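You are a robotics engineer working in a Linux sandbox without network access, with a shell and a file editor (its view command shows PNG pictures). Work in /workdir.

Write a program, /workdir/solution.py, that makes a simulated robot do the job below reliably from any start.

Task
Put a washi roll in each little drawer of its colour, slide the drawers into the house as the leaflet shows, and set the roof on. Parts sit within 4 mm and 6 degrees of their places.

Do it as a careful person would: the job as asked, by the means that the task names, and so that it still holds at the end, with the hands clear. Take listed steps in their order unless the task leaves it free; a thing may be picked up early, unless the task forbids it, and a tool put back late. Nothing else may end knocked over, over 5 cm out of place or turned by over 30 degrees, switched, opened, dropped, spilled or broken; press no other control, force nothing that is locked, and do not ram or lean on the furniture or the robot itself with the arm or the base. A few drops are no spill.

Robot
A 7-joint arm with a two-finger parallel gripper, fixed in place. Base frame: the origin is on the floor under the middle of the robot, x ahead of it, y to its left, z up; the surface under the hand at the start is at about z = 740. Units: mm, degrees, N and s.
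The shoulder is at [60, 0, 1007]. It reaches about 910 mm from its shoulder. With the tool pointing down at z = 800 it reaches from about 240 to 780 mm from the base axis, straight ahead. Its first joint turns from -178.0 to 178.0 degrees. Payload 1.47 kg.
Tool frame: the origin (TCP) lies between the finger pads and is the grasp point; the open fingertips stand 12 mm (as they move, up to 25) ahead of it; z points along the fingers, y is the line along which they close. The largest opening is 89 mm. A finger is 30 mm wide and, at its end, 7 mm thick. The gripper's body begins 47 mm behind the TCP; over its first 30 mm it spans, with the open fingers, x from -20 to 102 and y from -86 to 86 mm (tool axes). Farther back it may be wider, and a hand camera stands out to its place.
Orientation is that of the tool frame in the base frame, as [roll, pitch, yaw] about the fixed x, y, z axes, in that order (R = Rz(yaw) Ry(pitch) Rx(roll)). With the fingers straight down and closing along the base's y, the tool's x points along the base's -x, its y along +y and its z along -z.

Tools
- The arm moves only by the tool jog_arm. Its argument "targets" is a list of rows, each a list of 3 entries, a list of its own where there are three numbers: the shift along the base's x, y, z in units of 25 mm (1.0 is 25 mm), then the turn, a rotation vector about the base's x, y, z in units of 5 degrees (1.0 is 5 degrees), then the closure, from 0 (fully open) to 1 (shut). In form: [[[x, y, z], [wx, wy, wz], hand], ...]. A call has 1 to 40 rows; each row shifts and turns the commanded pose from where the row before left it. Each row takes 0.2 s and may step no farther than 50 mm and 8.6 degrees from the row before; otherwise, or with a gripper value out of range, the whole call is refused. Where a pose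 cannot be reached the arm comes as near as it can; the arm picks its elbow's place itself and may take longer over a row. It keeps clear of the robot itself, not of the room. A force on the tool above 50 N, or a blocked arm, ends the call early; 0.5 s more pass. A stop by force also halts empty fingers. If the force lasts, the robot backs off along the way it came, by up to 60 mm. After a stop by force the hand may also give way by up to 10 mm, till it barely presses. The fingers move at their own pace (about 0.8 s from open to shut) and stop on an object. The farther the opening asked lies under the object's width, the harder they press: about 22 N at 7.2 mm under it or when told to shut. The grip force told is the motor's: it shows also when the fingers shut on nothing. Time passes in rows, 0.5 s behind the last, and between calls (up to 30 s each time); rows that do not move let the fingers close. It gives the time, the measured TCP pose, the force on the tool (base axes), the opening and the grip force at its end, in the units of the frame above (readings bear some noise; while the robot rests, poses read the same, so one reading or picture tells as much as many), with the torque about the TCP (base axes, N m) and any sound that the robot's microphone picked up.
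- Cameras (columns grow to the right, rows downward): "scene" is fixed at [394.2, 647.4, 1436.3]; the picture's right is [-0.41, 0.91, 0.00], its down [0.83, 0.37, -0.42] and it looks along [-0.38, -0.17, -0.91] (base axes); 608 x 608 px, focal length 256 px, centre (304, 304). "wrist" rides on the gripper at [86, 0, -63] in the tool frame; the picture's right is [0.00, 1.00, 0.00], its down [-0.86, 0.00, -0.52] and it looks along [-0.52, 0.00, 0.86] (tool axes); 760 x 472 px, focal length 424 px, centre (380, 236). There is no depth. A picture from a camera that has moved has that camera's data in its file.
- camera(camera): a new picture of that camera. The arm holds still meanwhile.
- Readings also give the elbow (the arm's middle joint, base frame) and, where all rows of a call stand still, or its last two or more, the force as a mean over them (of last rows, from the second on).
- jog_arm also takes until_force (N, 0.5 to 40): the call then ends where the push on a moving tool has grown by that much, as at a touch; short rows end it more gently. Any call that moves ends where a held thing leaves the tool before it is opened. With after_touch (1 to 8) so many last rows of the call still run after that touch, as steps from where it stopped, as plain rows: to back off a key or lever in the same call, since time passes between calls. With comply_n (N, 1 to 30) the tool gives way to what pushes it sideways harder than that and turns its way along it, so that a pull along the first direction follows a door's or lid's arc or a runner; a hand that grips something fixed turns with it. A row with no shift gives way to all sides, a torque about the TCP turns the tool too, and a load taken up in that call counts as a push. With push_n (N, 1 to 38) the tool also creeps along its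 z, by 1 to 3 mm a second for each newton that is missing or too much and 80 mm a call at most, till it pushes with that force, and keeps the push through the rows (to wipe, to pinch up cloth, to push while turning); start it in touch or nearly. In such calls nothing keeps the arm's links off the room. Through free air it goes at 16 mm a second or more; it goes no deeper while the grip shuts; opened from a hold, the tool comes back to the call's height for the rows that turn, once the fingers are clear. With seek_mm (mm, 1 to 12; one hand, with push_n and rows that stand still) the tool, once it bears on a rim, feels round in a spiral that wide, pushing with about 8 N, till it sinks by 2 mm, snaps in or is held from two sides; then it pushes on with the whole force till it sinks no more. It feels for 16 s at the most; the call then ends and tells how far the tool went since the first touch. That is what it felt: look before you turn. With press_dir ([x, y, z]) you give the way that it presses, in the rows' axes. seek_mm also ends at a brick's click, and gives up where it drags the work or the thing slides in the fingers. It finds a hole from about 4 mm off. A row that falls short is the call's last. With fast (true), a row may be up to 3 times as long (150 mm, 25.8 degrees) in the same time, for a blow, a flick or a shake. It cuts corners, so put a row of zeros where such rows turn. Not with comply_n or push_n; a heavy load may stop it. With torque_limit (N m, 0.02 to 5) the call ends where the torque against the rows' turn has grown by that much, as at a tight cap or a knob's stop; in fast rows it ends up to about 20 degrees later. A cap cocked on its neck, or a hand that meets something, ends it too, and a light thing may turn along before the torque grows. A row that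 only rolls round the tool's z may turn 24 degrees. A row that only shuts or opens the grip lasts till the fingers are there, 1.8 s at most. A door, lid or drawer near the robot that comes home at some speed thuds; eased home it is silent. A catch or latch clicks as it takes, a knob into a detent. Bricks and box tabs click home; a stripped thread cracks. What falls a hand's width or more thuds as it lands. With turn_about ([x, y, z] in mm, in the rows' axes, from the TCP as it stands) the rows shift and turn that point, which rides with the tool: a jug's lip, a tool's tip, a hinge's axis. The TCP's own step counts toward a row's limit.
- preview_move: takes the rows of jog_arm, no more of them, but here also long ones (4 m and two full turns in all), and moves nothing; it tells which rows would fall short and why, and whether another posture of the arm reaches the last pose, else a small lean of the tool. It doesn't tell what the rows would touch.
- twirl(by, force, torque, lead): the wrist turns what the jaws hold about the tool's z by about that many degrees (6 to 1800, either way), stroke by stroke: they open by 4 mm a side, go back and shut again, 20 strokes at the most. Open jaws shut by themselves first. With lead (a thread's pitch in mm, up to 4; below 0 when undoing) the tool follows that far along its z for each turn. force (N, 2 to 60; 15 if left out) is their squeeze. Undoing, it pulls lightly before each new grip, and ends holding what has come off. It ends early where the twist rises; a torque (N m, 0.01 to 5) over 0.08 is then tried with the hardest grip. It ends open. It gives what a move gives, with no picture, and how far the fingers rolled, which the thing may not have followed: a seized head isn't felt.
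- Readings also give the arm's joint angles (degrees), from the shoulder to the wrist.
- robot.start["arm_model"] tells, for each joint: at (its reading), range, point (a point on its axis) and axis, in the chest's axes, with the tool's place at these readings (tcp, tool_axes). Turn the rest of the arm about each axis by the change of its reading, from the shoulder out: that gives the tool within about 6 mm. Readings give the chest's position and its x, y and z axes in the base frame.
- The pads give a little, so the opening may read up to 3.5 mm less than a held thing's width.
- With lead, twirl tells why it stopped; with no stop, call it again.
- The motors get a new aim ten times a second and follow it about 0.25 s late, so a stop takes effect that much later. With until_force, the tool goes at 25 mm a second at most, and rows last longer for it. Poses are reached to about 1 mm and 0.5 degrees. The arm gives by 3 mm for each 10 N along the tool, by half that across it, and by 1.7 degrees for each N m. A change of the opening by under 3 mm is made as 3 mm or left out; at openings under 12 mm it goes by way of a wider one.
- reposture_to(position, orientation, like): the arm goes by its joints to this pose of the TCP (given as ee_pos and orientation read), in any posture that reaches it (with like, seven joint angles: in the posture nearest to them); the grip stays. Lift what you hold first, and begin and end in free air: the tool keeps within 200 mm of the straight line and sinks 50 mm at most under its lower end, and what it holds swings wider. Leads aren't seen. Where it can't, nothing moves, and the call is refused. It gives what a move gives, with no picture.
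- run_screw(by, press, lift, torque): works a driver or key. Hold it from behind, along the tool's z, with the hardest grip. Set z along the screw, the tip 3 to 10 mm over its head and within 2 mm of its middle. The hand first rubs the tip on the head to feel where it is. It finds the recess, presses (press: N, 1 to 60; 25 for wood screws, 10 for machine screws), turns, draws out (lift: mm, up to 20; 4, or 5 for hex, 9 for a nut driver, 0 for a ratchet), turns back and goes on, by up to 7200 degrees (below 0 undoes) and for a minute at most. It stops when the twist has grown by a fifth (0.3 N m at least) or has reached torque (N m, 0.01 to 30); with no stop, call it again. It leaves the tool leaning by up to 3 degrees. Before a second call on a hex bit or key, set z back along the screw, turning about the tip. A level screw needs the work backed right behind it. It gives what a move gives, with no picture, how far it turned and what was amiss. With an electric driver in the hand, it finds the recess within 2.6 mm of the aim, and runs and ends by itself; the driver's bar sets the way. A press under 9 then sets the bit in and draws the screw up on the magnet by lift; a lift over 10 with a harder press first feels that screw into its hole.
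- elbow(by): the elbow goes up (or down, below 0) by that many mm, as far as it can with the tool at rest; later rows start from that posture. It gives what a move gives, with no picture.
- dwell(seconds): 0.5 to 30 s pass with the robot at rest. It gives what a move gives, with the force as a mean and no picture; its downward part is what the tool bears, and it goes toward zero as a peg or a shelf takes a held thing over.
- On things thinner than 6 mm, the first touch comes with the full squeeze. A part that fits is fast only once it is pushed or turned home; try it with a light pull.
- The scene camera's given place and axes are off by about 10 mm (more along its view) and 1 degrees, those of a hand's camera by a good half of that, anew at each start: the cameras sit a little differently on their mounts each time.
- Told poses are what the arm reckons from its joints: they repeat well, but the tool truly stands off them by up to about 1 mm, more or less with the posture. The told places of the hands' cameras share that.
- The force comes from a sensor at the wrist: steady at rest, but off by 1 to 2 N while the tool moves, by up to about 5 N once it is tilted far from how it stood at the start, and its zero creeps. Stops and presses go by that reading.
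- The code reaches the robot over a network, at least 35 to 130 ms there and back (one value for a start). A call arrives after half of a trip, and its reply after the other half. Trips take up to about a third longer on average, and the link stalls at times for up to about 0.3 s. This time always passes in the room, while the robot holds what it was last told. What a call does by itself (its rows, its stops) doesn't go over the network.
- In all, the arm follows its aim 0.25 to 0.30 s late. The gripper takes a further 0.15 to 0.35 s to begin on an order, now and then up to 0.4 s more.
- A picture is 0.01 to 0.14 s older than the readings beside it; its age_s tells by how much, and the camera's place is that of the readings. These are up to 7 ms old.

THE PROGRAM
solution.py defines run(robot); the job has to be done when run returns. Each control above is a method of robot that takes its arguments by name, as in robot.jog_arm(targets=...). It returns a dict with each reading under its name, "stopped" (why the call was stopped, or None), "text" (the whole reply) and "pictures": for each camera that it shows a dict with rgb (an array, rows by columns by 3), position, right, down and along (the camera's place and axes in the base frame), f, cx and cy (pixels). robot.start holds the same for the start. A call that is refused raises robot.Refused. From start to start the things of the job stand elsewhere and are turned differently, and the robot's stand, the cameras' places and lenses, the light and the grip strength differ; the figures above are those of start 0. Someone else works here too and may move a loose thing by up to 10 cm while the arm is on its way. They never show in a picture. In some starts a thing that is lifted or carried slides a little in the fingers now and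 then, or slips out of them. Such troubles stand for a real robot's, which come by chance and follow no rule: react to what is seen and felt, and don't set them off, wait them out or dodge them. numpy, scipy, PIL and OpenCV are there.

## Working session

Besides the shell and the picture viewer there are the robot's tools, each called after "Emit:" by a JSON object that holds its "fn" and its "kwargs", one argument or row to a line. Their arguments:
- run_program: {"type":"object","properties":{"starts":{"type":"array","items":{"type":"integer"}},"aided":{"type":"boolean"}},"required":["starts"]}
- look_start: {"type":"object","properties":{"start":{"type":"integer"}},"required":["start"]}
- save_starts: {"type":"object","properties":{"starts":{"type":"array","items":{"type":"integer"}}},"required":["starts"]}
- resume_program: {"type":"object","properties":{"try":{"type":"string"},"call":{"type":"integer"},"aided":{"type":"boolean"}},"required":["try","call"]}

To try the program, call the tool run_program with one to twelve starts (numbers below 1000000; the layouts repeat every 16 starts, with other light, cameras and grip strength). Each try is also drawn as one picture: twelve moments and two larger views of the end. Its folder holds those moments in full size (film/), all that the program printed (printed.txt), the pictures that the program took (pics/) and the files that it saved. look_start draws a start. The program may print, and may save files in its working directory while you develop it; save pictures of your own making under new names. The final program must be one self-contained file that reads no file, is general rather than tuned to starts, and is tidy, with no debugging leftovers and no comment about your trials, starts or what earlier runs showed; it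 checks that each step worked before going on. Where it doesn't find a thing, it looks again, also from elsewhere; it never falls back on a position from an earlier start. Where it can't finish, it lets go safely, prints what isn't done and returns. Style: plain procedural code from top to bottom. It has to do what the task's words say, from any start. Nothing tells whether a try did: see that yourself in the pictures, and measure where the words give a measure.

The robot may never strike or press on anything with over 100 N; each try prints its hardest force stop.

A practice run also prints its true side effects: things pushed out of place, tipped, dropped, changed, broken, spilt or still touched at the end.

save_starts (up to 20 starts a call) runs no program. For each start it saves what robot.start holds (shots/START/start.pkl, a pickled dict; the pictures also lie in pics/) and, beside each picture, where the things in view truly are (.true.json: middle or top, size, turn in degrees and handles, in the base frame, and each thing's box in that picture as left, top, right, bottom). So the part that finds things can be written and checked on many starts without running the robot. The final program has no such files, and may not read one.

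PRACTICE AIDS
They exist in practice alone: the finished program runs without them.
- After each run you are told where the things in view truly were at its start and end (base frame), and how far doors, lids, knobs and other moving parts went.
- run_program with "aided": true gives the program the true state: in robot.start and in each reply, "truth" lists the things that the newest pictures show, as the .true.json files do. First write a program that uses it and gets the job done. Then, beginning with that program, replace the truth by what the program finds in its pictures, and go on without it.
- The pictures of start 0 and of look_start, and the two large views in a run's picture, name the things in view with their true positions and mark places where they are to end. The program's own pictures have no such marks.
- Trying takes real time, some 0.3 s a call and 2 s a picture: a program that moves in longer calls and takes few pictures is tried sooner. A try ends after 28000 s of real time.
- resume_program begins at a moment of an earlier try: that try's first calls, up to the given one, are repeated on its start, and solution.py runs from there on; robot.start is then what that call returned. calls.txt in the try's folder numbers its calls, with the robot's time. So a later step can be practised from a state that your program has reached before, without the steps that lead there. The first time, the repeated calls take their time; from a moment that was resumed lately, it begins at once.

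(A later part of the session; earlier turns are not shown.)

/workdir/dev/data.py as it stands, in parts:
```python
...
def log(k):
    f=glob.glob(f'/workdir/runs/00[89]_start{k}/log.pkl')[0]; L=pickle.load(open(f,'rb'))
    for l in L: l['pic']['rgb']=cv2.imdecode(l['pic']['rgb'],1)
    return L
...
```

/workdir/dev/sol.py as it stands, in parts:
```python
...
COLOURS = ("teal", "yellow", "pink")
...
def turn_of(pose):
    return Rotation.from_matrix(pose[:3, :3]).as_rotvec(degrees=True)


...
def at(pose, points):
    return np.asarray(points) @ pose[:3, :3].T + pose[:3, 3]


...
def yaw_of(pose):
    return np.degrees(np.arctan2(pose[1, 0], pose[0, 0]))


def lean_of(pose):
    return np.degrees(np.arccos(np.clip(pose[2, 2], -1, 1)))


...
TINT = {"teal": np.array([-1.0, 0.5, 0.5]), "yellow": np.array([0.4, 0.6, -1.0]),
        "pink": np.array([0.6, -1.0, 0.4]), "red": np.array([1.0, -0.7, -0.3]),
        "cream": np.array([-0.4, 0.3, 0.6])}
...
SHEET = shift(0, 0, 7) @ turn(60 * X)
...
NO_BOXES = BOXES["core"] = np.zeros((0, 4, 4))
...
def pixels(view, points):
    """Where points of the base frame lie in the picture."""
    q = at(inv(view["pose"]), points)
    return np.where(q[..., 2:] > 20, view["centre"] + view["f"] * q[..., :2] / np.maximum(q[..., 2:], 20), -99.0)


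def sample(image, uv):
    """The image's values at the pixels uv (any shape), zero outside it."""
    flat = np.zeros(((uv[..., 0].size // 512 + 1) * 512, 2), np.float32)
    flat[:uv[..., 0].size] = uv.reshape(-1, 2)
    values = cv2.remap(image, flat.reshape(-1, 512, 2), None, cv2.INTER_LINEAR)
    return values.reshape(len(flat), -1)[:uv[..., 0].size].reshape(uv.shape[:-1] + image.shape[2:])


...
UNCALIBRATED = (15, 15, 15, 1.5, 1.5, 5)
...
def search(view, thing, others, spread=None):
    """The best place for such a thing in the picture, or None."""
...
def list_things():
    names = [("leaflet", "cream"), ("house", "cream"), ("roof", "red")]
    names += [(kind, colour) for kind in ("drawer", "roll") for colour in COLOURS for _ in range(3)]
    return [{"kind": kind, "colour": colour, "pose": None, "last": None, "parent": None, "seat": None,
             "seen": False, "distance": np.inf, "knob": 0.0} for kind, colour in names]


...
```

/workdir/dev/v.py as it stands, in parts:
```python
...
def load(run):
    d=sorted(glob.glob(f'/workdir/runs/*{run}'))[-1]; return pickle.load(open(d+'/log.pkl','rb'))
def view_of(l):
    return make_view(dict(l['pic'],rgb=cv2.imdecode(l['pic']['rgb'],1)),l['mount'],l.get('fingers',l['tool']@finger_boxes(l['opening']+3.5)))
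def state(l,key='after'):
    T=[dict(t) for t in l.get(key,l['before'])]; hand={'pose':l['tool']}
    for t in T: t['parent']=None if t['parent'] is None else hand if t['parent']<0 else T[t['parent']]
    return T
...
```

```bash
cd /workdir/dev && cat p7_job.py dbg.py v.py h.py
```

```text
# ---------------------------------------------------------------- rolls into drawers

def drop_poses(rig, drawer, seat):
    """Tool poses that hold a roll over the drawer's middle, with the fingers just above its rim."""
    height = 24 - at(inv(seat), oblong(15, 24, tips_ahead(30)))[:, 2].min()
    poses = [raised(drawer["pose"] @ shift(0, 0, 2) @ turn(yaw * Z) @ inv(seat), height - 2) for yaw in range(0, 360, 20)]
    return easiest(rig, poses, 38, drawer, *borne_by(rig["things"], rig["hand"]))


def roll_in(view, drawer):
    """The pose of a roll that lies flat in the drawer, in the drawer's frame, or None."""
    core = max((fit(view, dict(drawer, kind="core", pose=drawer["pose"] @ shift(x, y, 2)), drawer["pose"] @ WALLS,
                    (3, 3, 0.7, 2, 2, 0.01)) for x in (-3, 0, 3) for y in (-7, -3.5, 0, 3.5, 7)), key=lambda t: t["support"])
    return inv(drawer["pose"]) @ core["pose"] if core["support"] > 0.6 else None


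def fill(rig, drawer, roll):
    """Puts the roll into the drawer."""
    pick(rig, roll, ROLL_GRASPS, lambda seat: drop_poses(rig, drawer, seat))
    goal = come_above(rig, drawer, lambda: drop_poses(rig, drawer, roll["seat"]), 40)
    require(glide(rig, goal, step=10, until_force=6), "the roll met something above its drawer")
    let_go(rig, roll)
    attach(roll, drawer, drawer["pose"] @ shift(0, 0, 2))
    glide(rig, raised(goal, 45))
    view = look(rig)
    seat = drawer["pose"] is not None and roll_in(view, drawer)
    print("seat", seat[:3, 3].round(1) if np.ndim(seat) else seat, "lean", round(lean_of(drawer["pose"])))


# ---------------------------------------------------------------- drawers into the house

ENTRY = ((-4, 2.0, 8), (1.2, 2.0, 8), (2.2, 0.5, 8), (5, 0.7, 6), (9, 0.6, 0))


def sill_of(rig, cell):
    """The frame at the middle of a cell's sill, with y into the house."""
    return rig["house"]["pose"] @ shift((cell[1] - 1) * CELL_PITCH[0], HOUSE_FACE, CELL_FLOOR + cell[0] * CELL_PITCH[1])


def entering(depth, play=0.6, tilt=0.0):
    """A drawer's pose in a sill's frame: one of its upper far corners is this deep inside and this
    far from ceiling and wall, and the drawer is tilted so that this corner leads."""
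    return shift(21.6 - play, depth, 23.2 - play) @ turn(0.6 * tilt * Z) @ turn(-tilt * X) @ shift(-21, -25, -22)


def can_enter(rig, drawer, cell, seat, *left_out):
    """Whether there is reach and room to bring the drawer into the cell when it is held so."""
    left_out = with_contents(rig, drawer) + list(left_out)
    others = boxes_but(rig["things"], *left_out, *with_contents(rig, rig["house"]))
    poses = [sill_of(rig, cell) @ entering(*stage) for stage in (ENTRY[0], (-10,), (22,))]
    return all(awkwardness(rig, pose @ inv(seat), 50, *left_out) < np.inf and gap(boxes_of(drawer, pose), others) > 4
               for pose in poses)


def measure_house(rig, view, reaches=(7, 5, 3, 2, 1.5)):
    """Fits the house to a picture that shows a part of it; false if it doesn't fit."""
    house = rig["house"]
    fitted = fit(view, house, boxes_but(rig["things"], house), SPREAD["house"], reaches)
    if fitted["support"] > 0.55:
        house["pose"] = fitted["pose"]
        follow(rig["things"])
    return fitted["support"] > 0.55


def slide_in(rig, drawer, cell):
    """Brings the drawer half way into the cell, a corner first, and lets it go there."""
    house = rig["house"]

    def tool_for(*stage):
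        return sill_of(rig, cell) @ entering(*stage) @ inv(drawer["seat"])

    def report(tag, stage):
        d = inv(sill_of(rig, cell) @ entering(*stage)) @ drawer["pose"]
        print(tag, at(d, [21, 25, 22]).round(1) - [21, 25, 22], turn_of(d).round(1), rig["reply"].get("mean force"), end=" | ")

    pick(rig, drawer, FRONT_GRASPS, lambda seat: can_enter(rig, drawer, cell, seat))
    for _ in range(5):
        find(rig, house)
        require(travel(rig, raised(tool_for(-10), 55)) is not None, "the house can't be reached with the drawer")
        planned = house["pose"]
        view = check_hold(rig, drawer)
        if house["pose"] is None or not measure_house(rig, view) or has_moved(house, planned, 6):
            if house["pose"] is planned:
                lose(house, rig["things"])
            continue
        glide(rig, tool_for(-10, *ENTRY[0][1:]), step=12)
        for stage in ENTRY:
            settle(rig, tool_for(*stage), at(drawer["seat"], [21, 25, 22]))
            report(stage[0], stage)
        planned = house["pose"]
        if measure_house(rig, take_view(rig), (16, 12, 9, 7, 5, 3, 2, 1.5)) and not has_moved(house, planned, 2.5):
            break
        print("MISSED")
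        glide(rig, tool_for(-10), step=6)
    else:
        require(False, f"the {name_of(drawer)} doesn't go into its cell")
    house["pose"] = planned
    depth = max(d for d in range(22, 29) if d == 22 or gap(tool_for(d) @ hand_boxes(50), boxes_of(house)) > 2.5)
    glide(rig, tool_for(depth), step=4)
    report(depth, (depth,))
    print()
    let_go(rig, drawer)
    attach(drawer, house, drawer["pose"])
    glide(rig, shift(-38 * house["pose"][:3, 1]) @ rig["hand"]["pose"], step=10)


def stands_out(view, rig, cell, colour):
    """How far a drawer of this colour stands out of the cell, going by the lower edge of its
    front, or None if there is none."""
    mask, depths = coloured(view, colour).astype(np.float32), np.arange(-3, 40, 0.5)
    strips = [[[[x, -out, side * z] for x in (-18, -15, -12, -9, 9, 12, 15, 18) for z in (0.7, 1.5, 2.5)]
               for out in depths] for side in (1, -1)]
    above, below = sample(mask, pixels(view, at(sill_of(rig, cell), strips))).mean(2)
    return depths[np.argmax(above - below)] if max(above - below) > 0.55 else None


def face_cell(rig, cell):
    """A picture of the cell from in front and above, with the house measured in it."""
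    house = rig["house"]
    for _ in range(3):
        find(rig, house)
        front = at(sill_of(rig, cell), [0, -5, 5])
        poses = [aimed_at(front, yaw_of(house["pose"]) - 90, pitch, 210) for pitch in (-12, -6, 0, 6, 12)]
        require(travel(rig, *poses) is not None, "the house's front can't be looked at")
        planned, view = house["pose"], look(rig)
        if house["pose"] is not None and measure_house(rig, view, (16, 12, 9, 7, 5, 3, 2, 1.5)) and not has_moved(house, planned, 25):
            return view
        if house["pose"] is planned:
            lose(house, rig["things"])
    require(False, "the house doesn't show where it should")


def push_home(rig, drawer, cell):
    """Pushes the drawer by its knob, with shut fingers, till a picture shows it flush."""
    for _ in range(4):
        out = stands_out(face_cell(rig, cell), rig, cell, drawer["colour"])
        print("out", out, end=" ")
        if out is None:
            lose(drawer, rig["things"])
        require(out is not None, f"the {name_of(drawer)} isn't in its cell")
        attach(drawer, rig["house"], sill_of(rig, cell) @ shift(0, 25 - out, 0))
        if out < 2.2:
            print()
            return
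        start, end = (sill_of(rig, cell) @ shift(0, -11 - y, 6) @ pointing_down(-90) @ shift(15, 0, -tips_ahead(0))
                      for y in (out + 6, 0.5))
        set_fingers(rig, 0)
        require(travel(rig, raised(start, 25)) is not None, "there is no room to push the drawer")
        glide(rig, start, step=10, until_force=6) and glide(rig, end, step=4, until_force=8)
        attach(drawer, rig["house"], sill_of(rig, cell) @ shift(0, 25, 0))
        glide(rig, shift(-12 * rig["house"]["pose"][:3, 1]) @ rig["hand"]["pose"])
    require(False, f"the {name_of(drawer)} doesn't go home")


# ---------------------------------------------------------------- the roof

def roof_poses(rig, seat):
    poses = [rig["house"]["pose"] @ shift(0, 0, HOUSE_TOP) @ turn(yaw * Z) @ inv(seat) for yaw in (0, 180)]
    return easiest(rig, poses, 66, *with_contents(rig, rig["roof"]))


def set_roof(rig):
    roof, house = rig["roof"], rig["house"]
    pick(rig, roof, ROOF_GRASPS, lambda seat: roof_poses(rig, seat))
    print("roof seat", inv(roof["seat"])[:3, 3].round(1), turn_of(roof["seat"] @ DOWN).round(1))
    travel(rig, *[raised(tool, 50) @ shift(-70, 0, 0) for tool in roof_poses(rig, roof["seat"])])
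    print(measure_house(rig, check_hold(rig, roof)))
    goal = min(roof_poses(rig, roof["seat"]), key=lambda tool: norm(turn_of(inv(rig["hand"]["pose"]) @ tool)))
    glide(rig, raised(goal, 25))
    print(measure_house(rig, check_hold(rig, roof)))
    goal = min(roof_poses(rig, roof["seat"]), key=lambda tool: norm(turn_of(inv(rig["hand"]["pose"]) @ tool)))
    settle(rig, raised(goal, 11), roof["seat"][:3, 3])
    glide(rig, raised(goal, -2), step=2, until_force=4)
    print("roof at", (inv(house["pose"]) @ roof["pose"])[:3, 3].round(1), rig["reply"]["force"])
    let_go(rig, roof)
    glide(rig, raised(rig["hand"]["pose"], 60))
    look(rig)
    travel(rig, aimed_at(middle(roof), bearing(middle(roof)), 20, 240))
    look(rig)
    print("roof at", (inv(house["pose"]) @ roof["pose"])[:3, 3].round(1))


def run(robot):
    things = list_things()
    rig = {"robot": robot, "things": things, "leaflet": things[0], "house": things[1], "roof": things[2],
           "hand": {}, "closure": 0.0, "mount": np.eye(4)}
    note(rig, robot.start)
    pattern = find_house(rig) and read_leaflet(rig)
    print(pattern and "".join(c[0] for c in pattern.values()))
    print("calibrated", calibrate(rig), "survey", survey(rig, things))
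    rig["table"] = cv2.convexHull(np.float32([t["pose"][:2, 3] for t in things]))
    for cell in ((0, 0), (0, 1), (1, 1), (1, 2), (2, 2), (2, 0), None):
        try:
            if cell is None:
                set_roof(rig)
                break
            drawers = [t for t in things if t["kind"] == "drawer" and t["parent"] is None and t["pose"] is not None]
            drawer = min((t for t in drawers if rank_grasps(rig, t, FRONT_GRASPS, lambda seat: can_enter(rig, t, cell, seat))), key=lambda t: -lean_of(t["pose"]))
            if cell[1] == 0:
                fill(rig, drawer, next(t for t in things if t["kind"] == "roll" and t["parent"] is None and t["colour"] == drawer["colour"]))
            slide_in(rig, drawer, cell)
            push_home(rig, drawer, cell)
        except (RuntimeError, ValueError) as trouble:
            print(trouble)
            if load_of(rig):
                let_go(rig, load_of(rig))
            glide(rig, raised(rig["hand"]["pose"], 60))


# ======== DEBUG
import pickle, sys, time
_n = [0]; _log = []
_take_view, _update, _note = take_view, update_things, note
_rig = {}
def take_view(rig):
    v = _take_view(rig)
    r = _rig["r"]; f = sys._getframe(1); names = []
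    while f and f.f_code.co_name != "run" and len(names) < 4: names.append(f"{f.f_code.co_name}:{f.f_lineno}"); f = f.f_back
    p = dict(r["pictures"]["wrist"]); p["rgb"] = cv2.imencode(".png", p["rgb"])[1]
    ix = {id(t): k for k, t in enumerate(rig["things"])}
    snap = lambda: [dict(t, parent=None if t["parent"] is None else ix.get(id(t["parent"]), -1)) for t in rig["things"]]
    _log.append(dict(pic=p, tool=rig["hand"]["pose"], mount=rig["mount"], fingers=v["fingers"], where=names, truth=r.get("truth"), before=snap(),
                     clock=rig["reply"]["clock"], opening=rig["reply"]["opening"], force=rig["reply"]["force"], joints=rig["reply"]["joint angles"]))
    _rig["snap"] = snap
    return v
def update_things(view, things):
    _update(view, things); _log[-1]["after"] = _rig["snap"]()
_events = []
def note(rig, reply):
    _note(rig, reply)
    if reply.get("stopped"):
        f = sys._getframe(2); names = []
        while f and len(names) < 4: names.append(f"{f.f_code.co_name}:{f.f_lineno}"); f = f.f_back
        print("STOP", len(_log), reply["stopped"], reply["force"], names)
_run = run
class _Robot:
    def __init__(s, r): s.r = r; s.start = r.start
    def __getattr__(s, k): return getattr(s.r, k)
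    def camera(s, **kw):
        _rig["r"] = s.r.camera(**kw); return _rig["r"]
    def preview_move(s, **kw):
        r = s.r.preview_move(**kw)
        if "every row" not in r["text"]:
            g = sys._getframe(1).f_locals
            open("previews.txt", "a").write(f"{len(_log)} {arm_coordinates(g['rig']['hand']['pose']).round()} {g['rig']['reply']['joint angles']} -> {arm_coordinates(g['goal']).round()} n={len(kw['targets'])} {r['text'][:400]}\n")
        return r
def run(robot):
    t0 = time.time(); np.set_printoptions(suppress=True, linewidth=200)
    try: _run(_Robot(robot))
    finally:
        pickle.dump(_log, open("log.pkl", "wb")); print("pictures", len(_log), "clock", _log[-1]["clock"], "real", round(time.time() - t0))
"""v.py RUN [list | i j k ... | a-b] [sc=] [nc=] [crop=x0,y0,x1,y1]"""
from data import *; import sys
from sol import *
np.set_printoptions(linewidth=200,suppress=True,precision=1)
def load(run):
    d=sorted(glob.glob(f'/workdir/runs/*{run}'))[-1]; return pickle.load(open(d+'/log.pkl','rb'))
def view_of(l):
    return make_view(dict(l['pic'],rgb=cv2.imdecode(l['pic']['rgb'],1)),l['mount'],l.get('fingers',l['tool']@finger_boxes(l['opening']+3.5)))
def state(l,key='after'):
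    T=[dict(t) for t in l.get(key,l['before'])]; hand={'pose':l['tool']}
    for t in T: t['parent']=None if t['parent'] is None else hand if t['parent']<0 else T[t['parent']]
    return T
def overlay(l,sc=1,marks=True):
    v=view_of(l); im=cv2.resize(cv2.imdecode(l['pic']['rgb'],1),None,fx=sc,fy=sc,interpolation=cv2.INTER_CUBIC if sc>=1 else cv2.INTER_AREA); T=state(l)
    for t in T:
        if t['pose'] is None or not marks: continue
        o=boxes_but(T,t,*borne_by(T,t))
        if t['kind']=='roll' and t['parent'] is not None and t['parent'].get('kind')=='drawer': t=dict(t,kind='core'); o=t['parent']['pose']@WALLS
        P,n,off,f=match_edges(v,t,o,2)
        for uv,oo,ff in zip(pixels(v,P),off,f):
            cv2.circle(im,tuple(np.round(((uv+.5)*sc-.5)*8).astype(int)),7,(0,255,0) if ff and abs(oo)<0.8 else (255,0,255),-1,cv2.LINE_AA,3)
    return im
if __name__=='__main__':
    L=load(sys.argv[1]); opt=dict(a.split('=') for a in sys.argv[2:] if '=' in a); ids=[]
    for a in sys.argv[2:]:
        if '=' in a or a=='list': continue
        ids+=range(int(a.split('-')[0]),min(len(L),int(a.split('-')[1])+1)) if '-' in a else [int(a)]
    if 'list' in sys.argv:
        for i in ids or range(len(L)):
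            l=L[i]; print(i,l['clock'],'<'.join(l['where']),arm_coordinates(l['tool']).round().astype(int),'o',l['opening'],'f',l['force'])
    else:
        sc=float(opt.get('sc',0.6)); ims=[]
        for i in ids:
            im=overlay(L[i],sc,opt.get('marks','1')=='1')
            if 'crop' in opt: x0,y0,x1,y1=(int(int(c)*sc) for c in opt['crop'].split(',')); im=im[y0:y1,x0:x1].copy()
            cv2.putText(im,str(i)+' '+L[i]['where'][min(1,len(L[i]['where'])-1)].split(':')[0],(4,16),0,0.55,(255,0,0),2); ims.append(im)
        save('t.png',ims,min(len(ims),int(opt.get('nc',3))))
from v import *
L=load(sys.argv[1]); a,b=map(int,sys.argv[2].split('-')); last=None
for i in range(a,min(b+1,len(L))):
    l=L[i]; w=l['where'][min(1,len(l['where'])-1)]; T=state(l); H=[t for t in l['truth'] or [] if t['name']=='drawer house']
    if 'pick' in w or 'fill' in w: continue
    H=H[0] if H else dict(centre=[0,0],yaw=0,tilt=0); h=L[min(i+1,len(L)-1)]['before'][1]['pose']; held=[t for t in T if t['parent'] is not None and 'kind' not in t['parent']]
    print(i,w,'true',H['centre'][:2],H['yaw'],H['tilt'],'est',None if h is None else '%s %.1f'%(h[:3,3],yaw_of(h)),*['%s %s'%(inv(t['seat'])[:3,3],turn_of(t['seat']@pointing_down(-90,-15))) for t in held if t['kind']=='drawer'])
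```

```bash
cd /workdir && ls runs | tail -5; ls runs/013*; cat runs/013_start32/printed.txt | head -80; cd dev; python v.py 32 list 14-24; cat data.py
```

```text
010_start32
011_start32
012_start32
013_start32
013_start42
runs/013_start32:
calls.txt
film
film.png
log.pkl
pics
printed.txt
solution.py

runs/013_start42:
calls.txt
film
film.png
log.pkl
pics
printed.txt
solution.py
typyptpty
calibrated True survey True
the yellow roll isn't where it was
-4 [-0.1 -0.1  0. ] [0.1 0.2 0.2] [-0.24, -0.36, 0.08] | 1.2 [0.1 0.1 0.3] [0.1 0.1 0.1] [-0.23, -0.43, 0.15] | 2.2 [-0.2 -0.1  0. ] [-0.1 -0.3  0.1] [-0.19, -0.5, 0.45] | 5 [-0.1  0.2  0.2] [0.1 0.  0.2] [-0.5, -0.39, -0.08] | 9 [-0.6  0.1 -0.5] [0.1 0.2 0.1] [-0.5, -0.38, 0.17] | 28 [0.3 0.1 0. ] [0.1 0.2 0.1] [-0.26, -0.53, -0.07] | 
out 22.5 out 0.0 
-4 [ 0.   0.8 -0.4] [-0.1 -0.4  0.2] [-0.28, -0.44, 0.13] | 1.2 [-0.6  0.3  0.6] [-0.2 -0.4  0.3] [-0.07, -0.46, -0.02] | 2.2 [-0.2 -0.1  0. ] [ 0.1  0.2 -0.2] [-0.34, -0.4, 0.65] | 5 [ 0.4 -0.6  0.1] [-0.1  0.2  0.3] [0.03, -0.46, -0.28] | 9 [-0.5 -0.5  0.1] [-0.3 -0.4  0.4] [-0.32, -0.84, 0.15] | MISSED
-4 [-0.2  0.  -0.9] [-0.2 -0.4 -0. ] [-0.11, -0.53, 0.45] | 1.2 [-0.1  0.2  0.4] [0.1 0.1 0.1] [-0.7, -0.65, 0.26] | 2.2 [ 0.3  0.  -0.6] [-0.   0.1  0.1] [-0.76, -0.41, 0.43] | 5 [ 0.1 -0.1  0.1] [-0.2  0.  -0.4] [-0.05, -0.58, 0.28] | 9 [0.2 0.3 0.7] [ 0.5  0.1 -0.1] [-0.19, -0.47, -0.18] | 28 [ 0.1 -0.2 -0.2] [-0.2 -0.2 -0.1] [-0.62, -0.69, 0.32] | 
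out 23.0 out 20.0 out -0.5 
-4 [-0.2  0.1  0.7] [ 0.1 -0.1 -0.2] [-0.61, -0.66, 0.52] | 1.2 [0.8 0.6 0.2] [ 0.1 -0.1 -0.2] [-0.41, -0.61, 0.61] | 2.2 [ 0.   0.4 -0.6] [ 0.1 -0.1 -0.2] [-0.13, -0.41, 0.5] | 5 [ 0.3 -0.7  0.3] [ 0.2  0.4 -0.2] [-0.35, -0.47, 0.46] | 9 [ 0.1  0.7 -0.2] [ 0.2 -0.1 -0.3] [-0.39, -0.59, 0.28] | 28 [-0.1 -1.1  0.3] [-0.3  0.1  0.1] [-0.41, -0.34, 0.43] | 
out 25.5 out -0.5 
-4 [-0.1  0.2  0. ] [ 0.  -0.  -0.1] [-0.2, -0.45, 0.51] | 1.2 [ 0.1 -0.2  0. ] [ 0.  -0.  -0.1] [-0.16, -0.57, 0.52] | 2.2 [0.1 0.  0.3] [ 0.  -0.  -0.1] [-0.28, -0.59, 0.28] | 5 [-1.2 -0.4  0.1] [ 0.1 -0.1  0. ] [-0.16, -0.61, 0.12] | 9 [ 0.5 -0.9 -0.3] [-0.4 -0.2 -0.4] [-0.31, -0.65, 0.17] | 28 [ 0.2 -0.4 -0.4] [0.2 0.1 0.2] [-0.14, -0.98, 0.31] | 
out 21.5 out -1.5 
seat [-0.4  0.4  2.6] lean 1
-4 [-0.6 -0.3  1. ] [0.3 0.  0.2] [0.14, -0.51, 0.25] | 1.2 [-0.1 -0.7  0.2] [ 0.2 -0.4  0. ] [0.22, -0.41, 0.36] | 2.2 [ 0.2 -0.9 -0.1] [0.1 0.1 0.1] [0.11, -0.5, 0.11] | 5 [-0.3  0.  -0.1] [-0.3 -0.2  0.3] [-0.21, -0.94, -0.09] | 9 [ 0.4  0.2 -0.3] [-0.4  0.  -0.1] [-0.23, -0.37, 0.27] | MISSED
-4 [-0.3 -0.3 -0.3] [-0.   0.2  0.2] [-0.07, -0.49, 0.47] | 1.2 [-0.6  0.2 -0.5] [-0.   0.2  0.2] [0.17, -0.55, 0.3] | 2.2 [-0.4  0.  -0.4] [-0.3 -0.1  0.1] [0.08, -0.59, 0.47] | 5 [0.  0.2 0. ] [-0.  -0.2  0. ] [0.03, -0.84, -0.37] | 9 [-0.7  0.5 -0.4] [-0.2 -0.4  0.3] [-0.06, -0.61, 0.8] | MISSED
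-4 [0.2 0.1 0. ] [-0.3  0.1 -0.2] [0.37, -0.8, 0.37] | 1.2 [ 0.   1.3 -0.3] [ 0.2 -0.2 -0.1] [-0.29, -1.08, 0.21] | 2.2 [-0.1 -0.1  0. ] [-0.4  0.   0.2] [-0.37, -0.82, 0.06] | 5 [-0.1  0.  -0.1] [0.  0.1 0. ] [-0.06, -0.95, -0.39] | 9 [-0.6  1.2  0.3] [ 0.2 -0.2  0.5] [-0.21, -0.4, 0.06] | MISSED
-4 [-0.9 -0.2 -0.2] [-0.2 -0.3 -0.3] [-0.09, -0.37, 0.14] | 1.2 [-0.2  0.3  0.3] [ 0.   0.1 -0.2] [-0.1, -0.56, 0.1] | 2.2 [-0.2 -0.3  0.1] [-0.1  0.1 -0.2] [-0.17, -0.16, 0.15] | 5 [ 0.1  0.  -0.1] [ 0.2 -0.  -0.3] [-0.18, -0.57, 0.14] | 9 [ 0.7 -1.  -0.5] [-0.2 -0.  -0.2] [-0.33, -0.84, 0.38] | 28 [-0.8  0.2  0. ] [ 0.2 -0.2  0.4] [-0.42, -0.77, -0.09] | 
out 22.0 out -0.5 
roof seat [-10.6   0.7  41.4] [ -0.6 -29.1   0.1]
False
False
STOP 74 stopped in row 8: the force on the tool changed by as much as was asked; the commanded pose now lies on the row's line, as far along as the tool got [0.8, -1.8, 0.9] ['glide:674', 'set_roof:1176', 'run:1198', 'run:1252']
roof at [-0.1 -0.1 88.5] [0.8, -1.8, 0.9]
roof at [ 1.3 -1.3 87.1]
pictures 76 clock 709.2 real 597
14 60.4 look:792<survey:859 [ 463   41 1077    0    0   15] o 88.8 f [-0.5, -0.1, 0.1]
15 64.8 look:792<survey:859 [ 463   79 1077    0    0   15] o 88.8 f [-0.4, -0.4, 0.2]
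16 68.3 look:792<survey:859 [ 513   79 1054    0    0   45] o 88.8 f [-1.2, -0.9, -0.5]
17 72.2 look:792<survey:859 [ 513  108 1055    0    0   45] o 88.8 f [0.1, -1.4, -0.6]
18 83.2 look:792<pick:975<fill:1022 [680  53 844  -7   0   1] o 44.0 f [0.1, -0.5, 0.5]
19 86.2 look:792<pick:975<fill:1022 [683  53 808  -7   0   0] o 44.0 f [0.0, -0.3, 0.5]
20 98.9 look:792<pick:975<slide_in:1079 [ 581  114  838 -154   -4  -17] o 49.2 f [-0.1, -0.7, 0.4]
21 101.7 look:792<pick:975<slide_in:1079 [ 581  114  806 -154    0  -15] o 49.2 f [-0.1, -0.8, 0.1]
22 108.7 check_hold:950<pick:986<slide_in:1079 [ 581  114  815 -155    0  -15] o 40.4 f [-0.2, -0.4, -0.2]
23 114.0 check_hold:950<slide_in:1084 [ 526   82  839 -159    0  -15] o 40.4 f [-0.2, -0.3, 0.0]
24 143.6 slide_in:1094 [ 545   82  784 -160    0  -15] o 40.4 f [-0.6, -0.4, 0.1]
import pickle,glob,cv2,numpy as np
def log(k):
    f=glob.glob(f'/workdir/runs/00[89]_start{k}/log.pkl')[0]; L=pickle.load(open(f,'rb'))
    for l in L: l['pic']['rgb']=cv2.imdecode(l['pic']['rgb'],1)
    return L
def save(name,ims,nc,sc=1):
    ims=[cv2.resize(i,None,fx=sc,fy=sc,interpolation=cv2.INTER_AREA if sc<1 else cv2.INTER_CUBIC) for i in ims]
    h=max(i.shape[0] for i in ims); w=max(i.shape[1] for i in ims)
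    ims=[cv2.copyMakeBorder(i,0,h-i.shape[0],0,w-i.shape[1],0) for i in ims]
    while len(ims)%nc: ims.append(np.zeros_like(ims[0]))
    cv2.imwrite(name,np.vstack([np.hstack(ims[k:k+nc]) for k in range(0,len(ims),nc)])[:,:,::-1])
import sol
from sol import shift,turn,Z,Y,X,at
NO=np.zeros((0,4,4))
def tool(l):
    T=shift(l['tool'][0]); T[:3,:3]=l['tool'][1]; return T
def true_thing(t):
    n=t['name']; c=np.array(t.get('centre',[0,0,0]),float); R=turn(t.get('yaw',0)*Z)
    if n=='drawer house': k=('house','cream'); T=shift(c[0],c[1],740)@R
    elif 'tray' in n: k=('drawer',n.split()[0]); T=shift(c)@R@shift(0,5.5,-11)
    elif 'washi' in n: k=('roll',n.split()[0]); T=shift(c)@R@shift(0,0,-7.5)
    elif n=='card roof': k=('roof','red'); T=shift(c)@R@shift(0,0,-25.75)
    elif 'leaflet' in n: k=('leaflet','cream'); T=shift(c[0],c[1],740)@R@shift(0,-96,0)
    else: return None
    return dict(kind=k[0],colour=k[1],pose=T,tilt=t['tilt'])
def draw(view,things,sc=1,im=None):
    im=np.clip(view['rgb'],0,255).astype(np.uint8) if im is None else im
    im=cv2.resize(im,None,fx=sc,fy=sc,interpolation=cv2.INTER_CUBIC)
    for t in things:
        P,n,o,f=sol.match_edges(view,t,NO,2)
        for uv,oo,ff in zip(sol.pixels(view,P),o,f):
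            cv2.circle(im,tuple(np.round(((uv+.5)*sc-.5)*8).astype(int)),8,(0,255,0) if ff and abs(oo)<0.8 else (255,0,255),-1,cv2.LINE_AA,3)
    return im
```

View /workdir/start0/pics/000_scene.png

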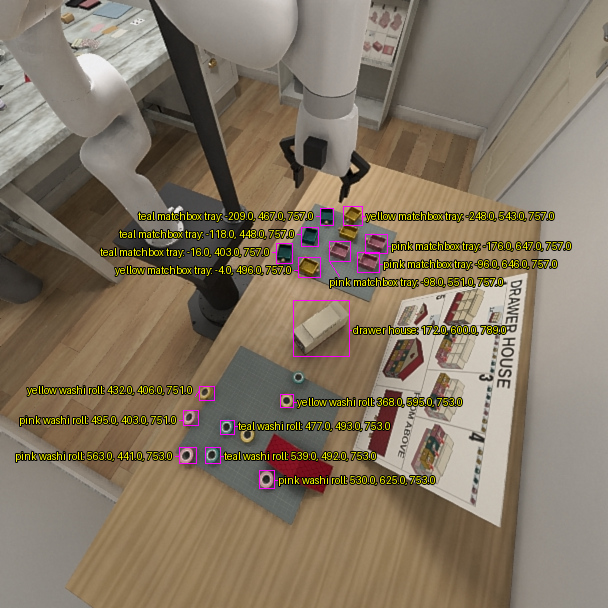

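```bash
cd /workdir/dev; python v.py 32 18-19 sc=0.8 nc=2; python - <<'E'
from v import *
L=load('32')
for i in (17,18,19):
    l=L[i]
    for k in ('before','after'):
        for j,t in enumerate(l[k]):
            if t['kind']=='roll' and t['colour']=='yellow': print(i,k,j,None if t['pose'] is None else (t['pose'][:3,3],round(lean_of(t['pose'])),round(yaw_of(t['pose']))),t['seen'],round(t['distance']))
    print([ (t['centre'],t['tilt']) for t in l['truth'] if 'yellow washi' in t['name']])
E
python h.py 32 20-75
```

```text
17 before 15 (array([468.5, 544.8, 747.1]), 1, 0) True 509
17 before 16 (array([367.4, 595.2, 745.7]), 2, 0) True 460
17 before 17 (array([430. , 407.9, 745.2]), 14, -1) False 503
17 after 15 (array([468.5, 544.8, 747.1]), 1, 0) False 509
17 after 16 (array([367.4, 595.2, 745.7]), 2, 0) False 460
17 after 17 (array([430. , 407.9, 745.2]), 14, -1) False 503
[]
18 before 15 (array([468.5, 544.8, 747.1]), 1, 0) False 509
18 before 16 (array([367.4, 595.2, 745.7]), 2, 0) False 460
18 before 17 (array([430. , 407.9, 745.2]), 14, -1) False 503
18 after 15 (array([471.1, 545. , 746. ]), 0, 0) True 169
18 after 16 (array([368.3, 595.4, 745.9]), 0, 0) True 203
18 after 17 (array([431.8, 407.1, 742.9]), 15, -1) True 270
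[([432.0, 406.0, 751.0], 15), ([368.0, 595.0, 753.0], 0)]
19 before 15 (array([471.1, 545. , 746. ]), 0, 0) True 169
19 before 16 (array([368.3, 595.4, 745.9]), 0, 0) True 203
19 before 17 (array([431.8, 407.1, 742.9]), 15, -1) True 270
19 after 15 (array([404.4, 480.8, 744.8]), 0, 0) True 206
19 after 16 (array([368.3, 595.4, 745.6]), 0, 0) True 179
19 after 17 (array([431.8, 407.1, 742.9]), 15, -1) False 270
[([432.0, 406.0, 751.0], 15), ([368.0, 595.0, 753.0], 0)]
23 slide_in:1084 true [172.0, 600.0] -29.0 0 est [172.8 600.3 739.4] -28.8 [  0.  -28.1  30.9] [-0.   0.1  0.2]
24 slide_in:1094 true [173.0, 600.0] -29.0 0 est [172.8 600.3 739.4] -28.8 [  0.  -28.1  30.9] [-0.   0.1  0.2]
25 face_cell:1128 true [173.0, 600.0] -29.0 0 est [172.8 600.  739.7] -28.8
26 face_cell:1128 true [173.0, 600.0] -29.0 0 est [172.8 600.2 739.3] -28.7
30 slide_in:1084 true [173.0, 600.0] -29.0 0 est [172.9 600.1 739.5] -28.8 [ -0.1 -27.9  32.3] [0.2 0.  0.3]
31 slide_in:1094 true [171.0, 596.0] -30.0 0 est [171.5 596.2 739.7] -29.9 [ -0.1 -27.9  32.3] [0.2 0.  0.3]
32 slide_in:1084 true [171.0, 596.0] -30.0 0 est [171.7 596.2 739.6] -29.9 [ -0.  -27.7  31.9] [0.3 0.  0.4]
33 slide_in:1094 true [172.0, 596.0] -30.0 0 est [171.7 596.2 739.6] -29.9 [ -0.  -27.7  31.9] [0.3 0.  0.4]
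34 face_cell:1128 true [172.0, 596.0] -30.0 0 est [171.9 596.4 739.4] -29.9
35 face_cell:1128 true [172.0, 596.0] -30.0 0 est [171.6 596.7 739.5] -29.8
36 face_cell:1128 true [172.0, 596.0] -30.0 0 est [171.6 596.4 739.5] -29.8
40 slide_in:1084 true [172.0, 596.0] -30.0 0 est [171.8 596.8 739.6] -29.9 [ -0.1 -28.8  30.9] [ 0.1 -0.7  0.2]
41 slide_in:1094 true [171.0, 596.0] -30.0 0 est [171.8 596.8 739.6] -29.9 [ -0.1 -28.8  30.9] [ 0.1 -0.7  0.2]
42 face_cell:1128 true [172.0, 597.0] -29.0 0 est [172.1 597.  739.3] -29.5
43 face_cell:1128 true [172.0, 597.0] -29.0 0 est [172.  597.  739.5] -29.5
47 slide_in:1084 true [172.0, 597.0] -29.0 0 est [172.1 597.3 739.6] -29.4 [  0.2 -27.   30.7] [0.3 0.5 0. ]
48 slide_in:1094 true [172.0, 596.0] -29.0 0 est [172.1 597.3 739.6] -29.4 [  0.2 -27.   30.7] [0.3 0.5 0. ]
49 face_cell:1128 true [172.0, 596.0] -29.0 0 est [172.1 596.8 739.4] -29.5
50 face_cell:1128 true [172.0, 596.0] -29.0 0 est [172.3 596.7 739.6] -29.5
54 come_above:998 true [172.0, 596.0] -29.0 0 est [172.3 596.7 739.6] -29.5
59 slide_in:1084 true [172.0, 596.0] -29.0 0 est [172.1 596.2 739.5] -29.5 [  0.1 -27.4  31.6] [0.3 0.  0.5]
60 slide_in:1094 true [169.0, 595.0] -29.0 0 est [169.4 594.6 739.4] -29.3 [  0.1 -27.4  31.6] [0.3 0.  0.5]
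61 slide_in:1084 true [169.0, 594.0] -29.0 0 est [169.  594.3 739.5] -28.8 [ -0.1 -27.6  31.4] [0.3 0.1 0.4]
62 slide_in:1094 true [166.0, 592.0] -27.0 0 est [165.7 591.6 739.2] -27.3 [ -0.1 -27.6  31.4] [0.3 0.1 0.4]
63 slide_in:1084 true [166.0, 592.0] -27.0 0 est [165.5 591.6 739.3] -27.3 [  0.3 -27.2  32. ] [ 0.3 -0.   0.4]
64 slide_in:1094 true [163.0, 590.0] -26.0 0 est [163.3 589.9 739.3] -26.6 [  0.3 -27.2  32. ] [ 0.3 -0.   0.4]
65 slide_in:1084 true [163.0, 589.0] -26.0 0 est [162.7 588.7 739.6] -25.8 [  0.1 -27.2  31.5] [0.4 0.1 0.4]
66 slide_in:1094 true [161.0, 589.0] -26.0 0 est [162.7 588.7 739.6] -25.8 [  0.1 -27.2  31.5] [0.4 0.1 0.4]
67 face_cell:1128 true [162.0, 589.0] -26.0 0 est [161.3 588.5 739. ] -25.9
68 face_cell:1128 true [162.0, 589.0] -26.0 0 est [161.3 588.8 739.4] -25.9
72 set_roof:1170 true [162.0, 589.0] -26.0 0 est [161.3 588.8 739.4] -25.9
73 set_roof:1173 true [162.0, 589.0] -26.0 0 est [161.3 588.8 739.4] -25.9
74 set_roof:1180 true [162.0, 589.0] -26.0 0 est [161.3 588.8 739.4] -25.9
75 set_roof:1182 true [162.0, 589.0] -26.0 0 est [161.3 588.8 739.4] -25.9
```

View /workdir/dev/t.png

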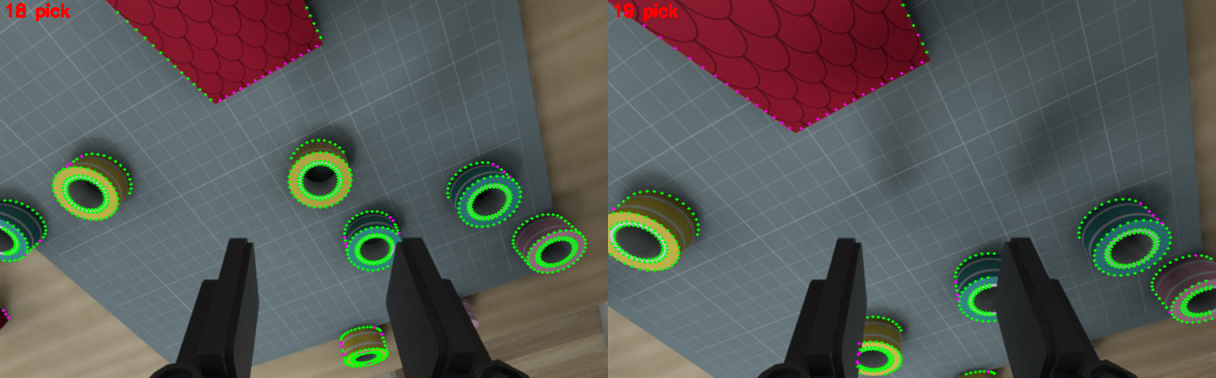

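```bash
cd /workdir/dev; python v.py 32 33-36 sc=0.8 nc=2 marks=0
```

```text
(no output)
```

View /workdir/dev/t.png

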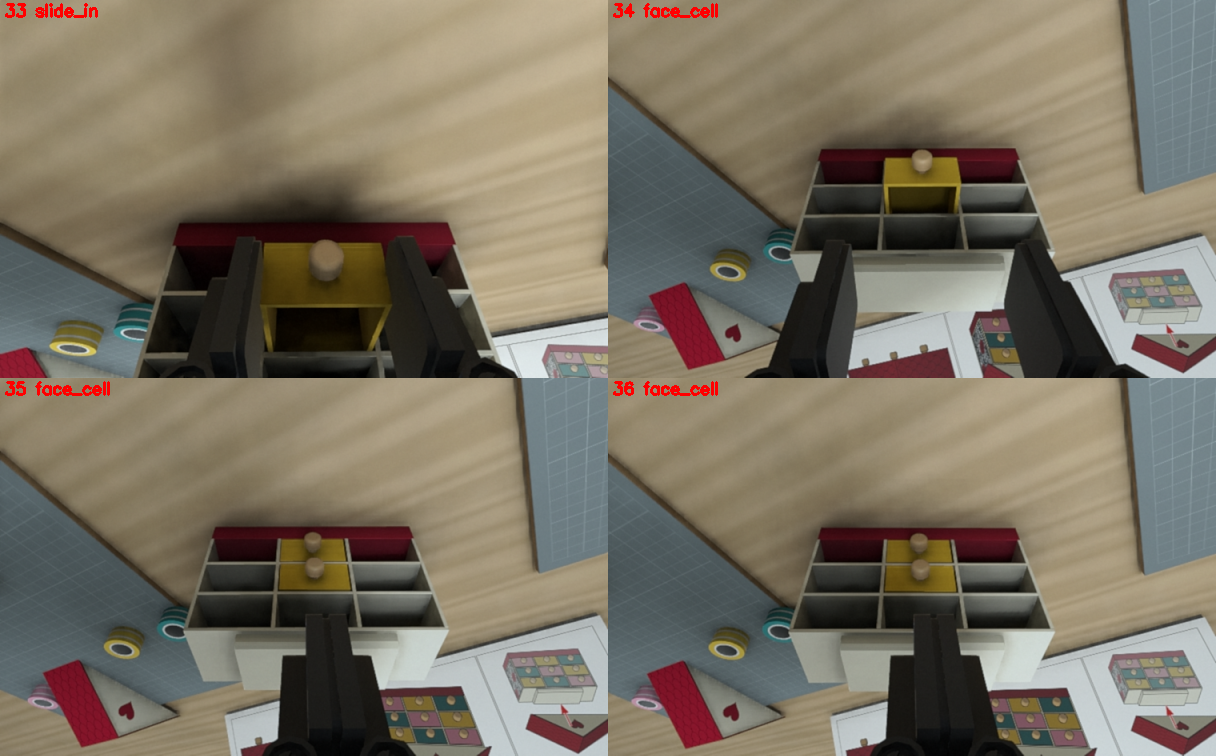

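```bash
cd /workdir/dev; python v.py 32 70-75 sc=0.65 nc=3; python - <<'E'
from v import *
L=load('32')
for i in range(69,76):
    l=L[i]; t=state(l)[2]
    print(i,t['pose'][:3,3],turn_of(t['pose']),t['seen'],[ (t['centre'],t['yaw'],t['tilt']) for t in l['truth'] if 'roof' in t['name']])
E
```

```text
69 [475.5 673.8 744.5] [-0.5  1.  87.9] True [([475.0, 674.0, 772.0], 88.0, 0)]
70 [475.4 674.1 744.5] [-0.7  1.3 87.9] True [([475.0, 674.0, 772.0], 88.0, 0)]
71 [476.9 674.  782.4] [-0.2  0.3 87.8] True [([476.0, 674.0, 810.0], 88.0, 0)]
72 [215.3 561.2 845.4] [ -0.    0.1 154.4] True [([215.0, 561.0, 873.0], 154.0, 0)]
73 [161.  588.6 853.4] [ -0.4  -0.4 153.9] True [([161.0, 588.0, 881.0], 154.0, 1)]
74 [162.6 587.4 827.1] [ -0.2   0.3 154. ] True [([162.0, 588.0, 856.0], 154.0, 0)]
75 [161.9 586.9 826.5] [ -0.2  -0.2 154.1] True [([162.0, 588.0, 856.0], 154.0, 0)]
```

View /workdir/dev/t.png

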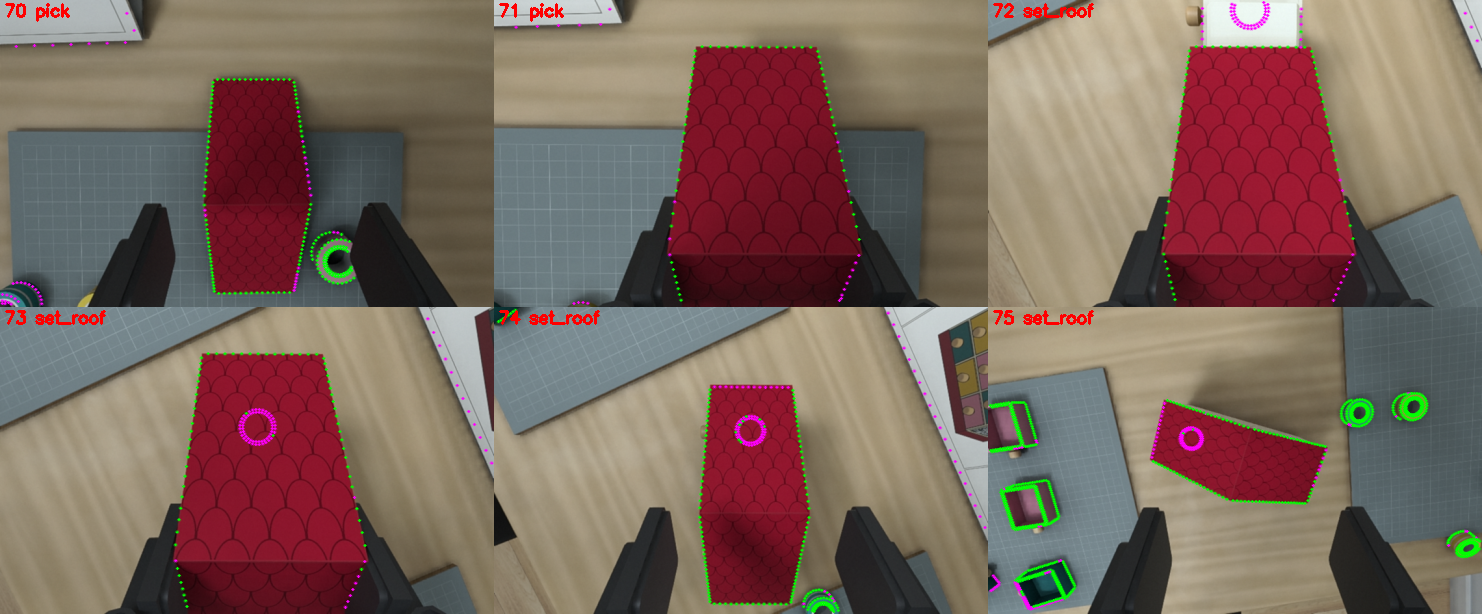

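```bash
cd /workdir/dev; python - <<'E'
import pickle,glob,numpy as np
np.set_printoptions(suppress=True,precision=0)
for k in (24,27):
    L=pickle.load(open(glob.glob(f'/workdir/runs/00[89]_start{k}/log.pkl')[0],'rb'))
    print(k,len(L),L[0].keys())
    last=None
    for i,l in enumerate(L):
        H=[t for t in l['truth'] if t['name']=='drawer house']
        if H:
            c=np.array(H[0]['centre'])
            if last is None or np.linalg.norm(c-last)>3: print(' pic',i,'house',c,H[0]['yaw'])
            last=c
E
python - <<'E'
import sys; sys.path.insert(0,'/workdir/dev')
import os; os.chdir('/workdir/dev')
from v import *
L=load('42')
for i,l in enumerate(L):
    if 'read_leaflet' in l['where'][0]:
        v=view_of(l); f=search(v,list_things()[0],NO_BOXES,UNCALIBRATED)
        if f and f['shown']>0.6:
            P=np.array([at(f['pose']@SHEET,[[-64.5+29.5*c+dx,40.5+14.7*r-5.6*c-0.19*dx+dy,0] for dx in (-10,-8,-6,6,8,10) for dy in (-3,0,3)]) for r in range(3) for c in range(3)])
            lg=np.median(sample(v['log'],pixels(v,P)),axis=1); lg=lg-lg.mean(0)
            np.set_printoptions(precision=2)
            print(i,(lg@np.array([TINT[c] for c in COLOURS]).T).T); break
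E
```

```text
24 22 dict_keys(['tag', 'pic', 'tool', 'opening', 'truth'])
 pic 0 house [211. 481. 789.] 122.0
 pic 19 house [182. 431. 789.] 122.0
27 22 dict_keys(['tag', 'pic', 'tool', 'opening', 'truth'])
 pic 0 house [ 430. -101.  789.] -13.0
 pic 19 house [362. -37. 789.] -14.0
1 [[ 0.49 -0.36 -0.16 -0.35 -0.16  0.5  -0.15  0.53 -0.35]
 [-0.34  0.51 -0.16  0.49 -0.15 -0.33 -0.16 -0.35  0.5 ]
 [-0.17 -0.1   0.29 -0.1   0.28 -0.19  0.28 -0.19 -0.11]]
```

```bash
cd /workdir/dev; python v.py 32 54-59 sc=0.65 nc=3
```

```text
(no output)
```

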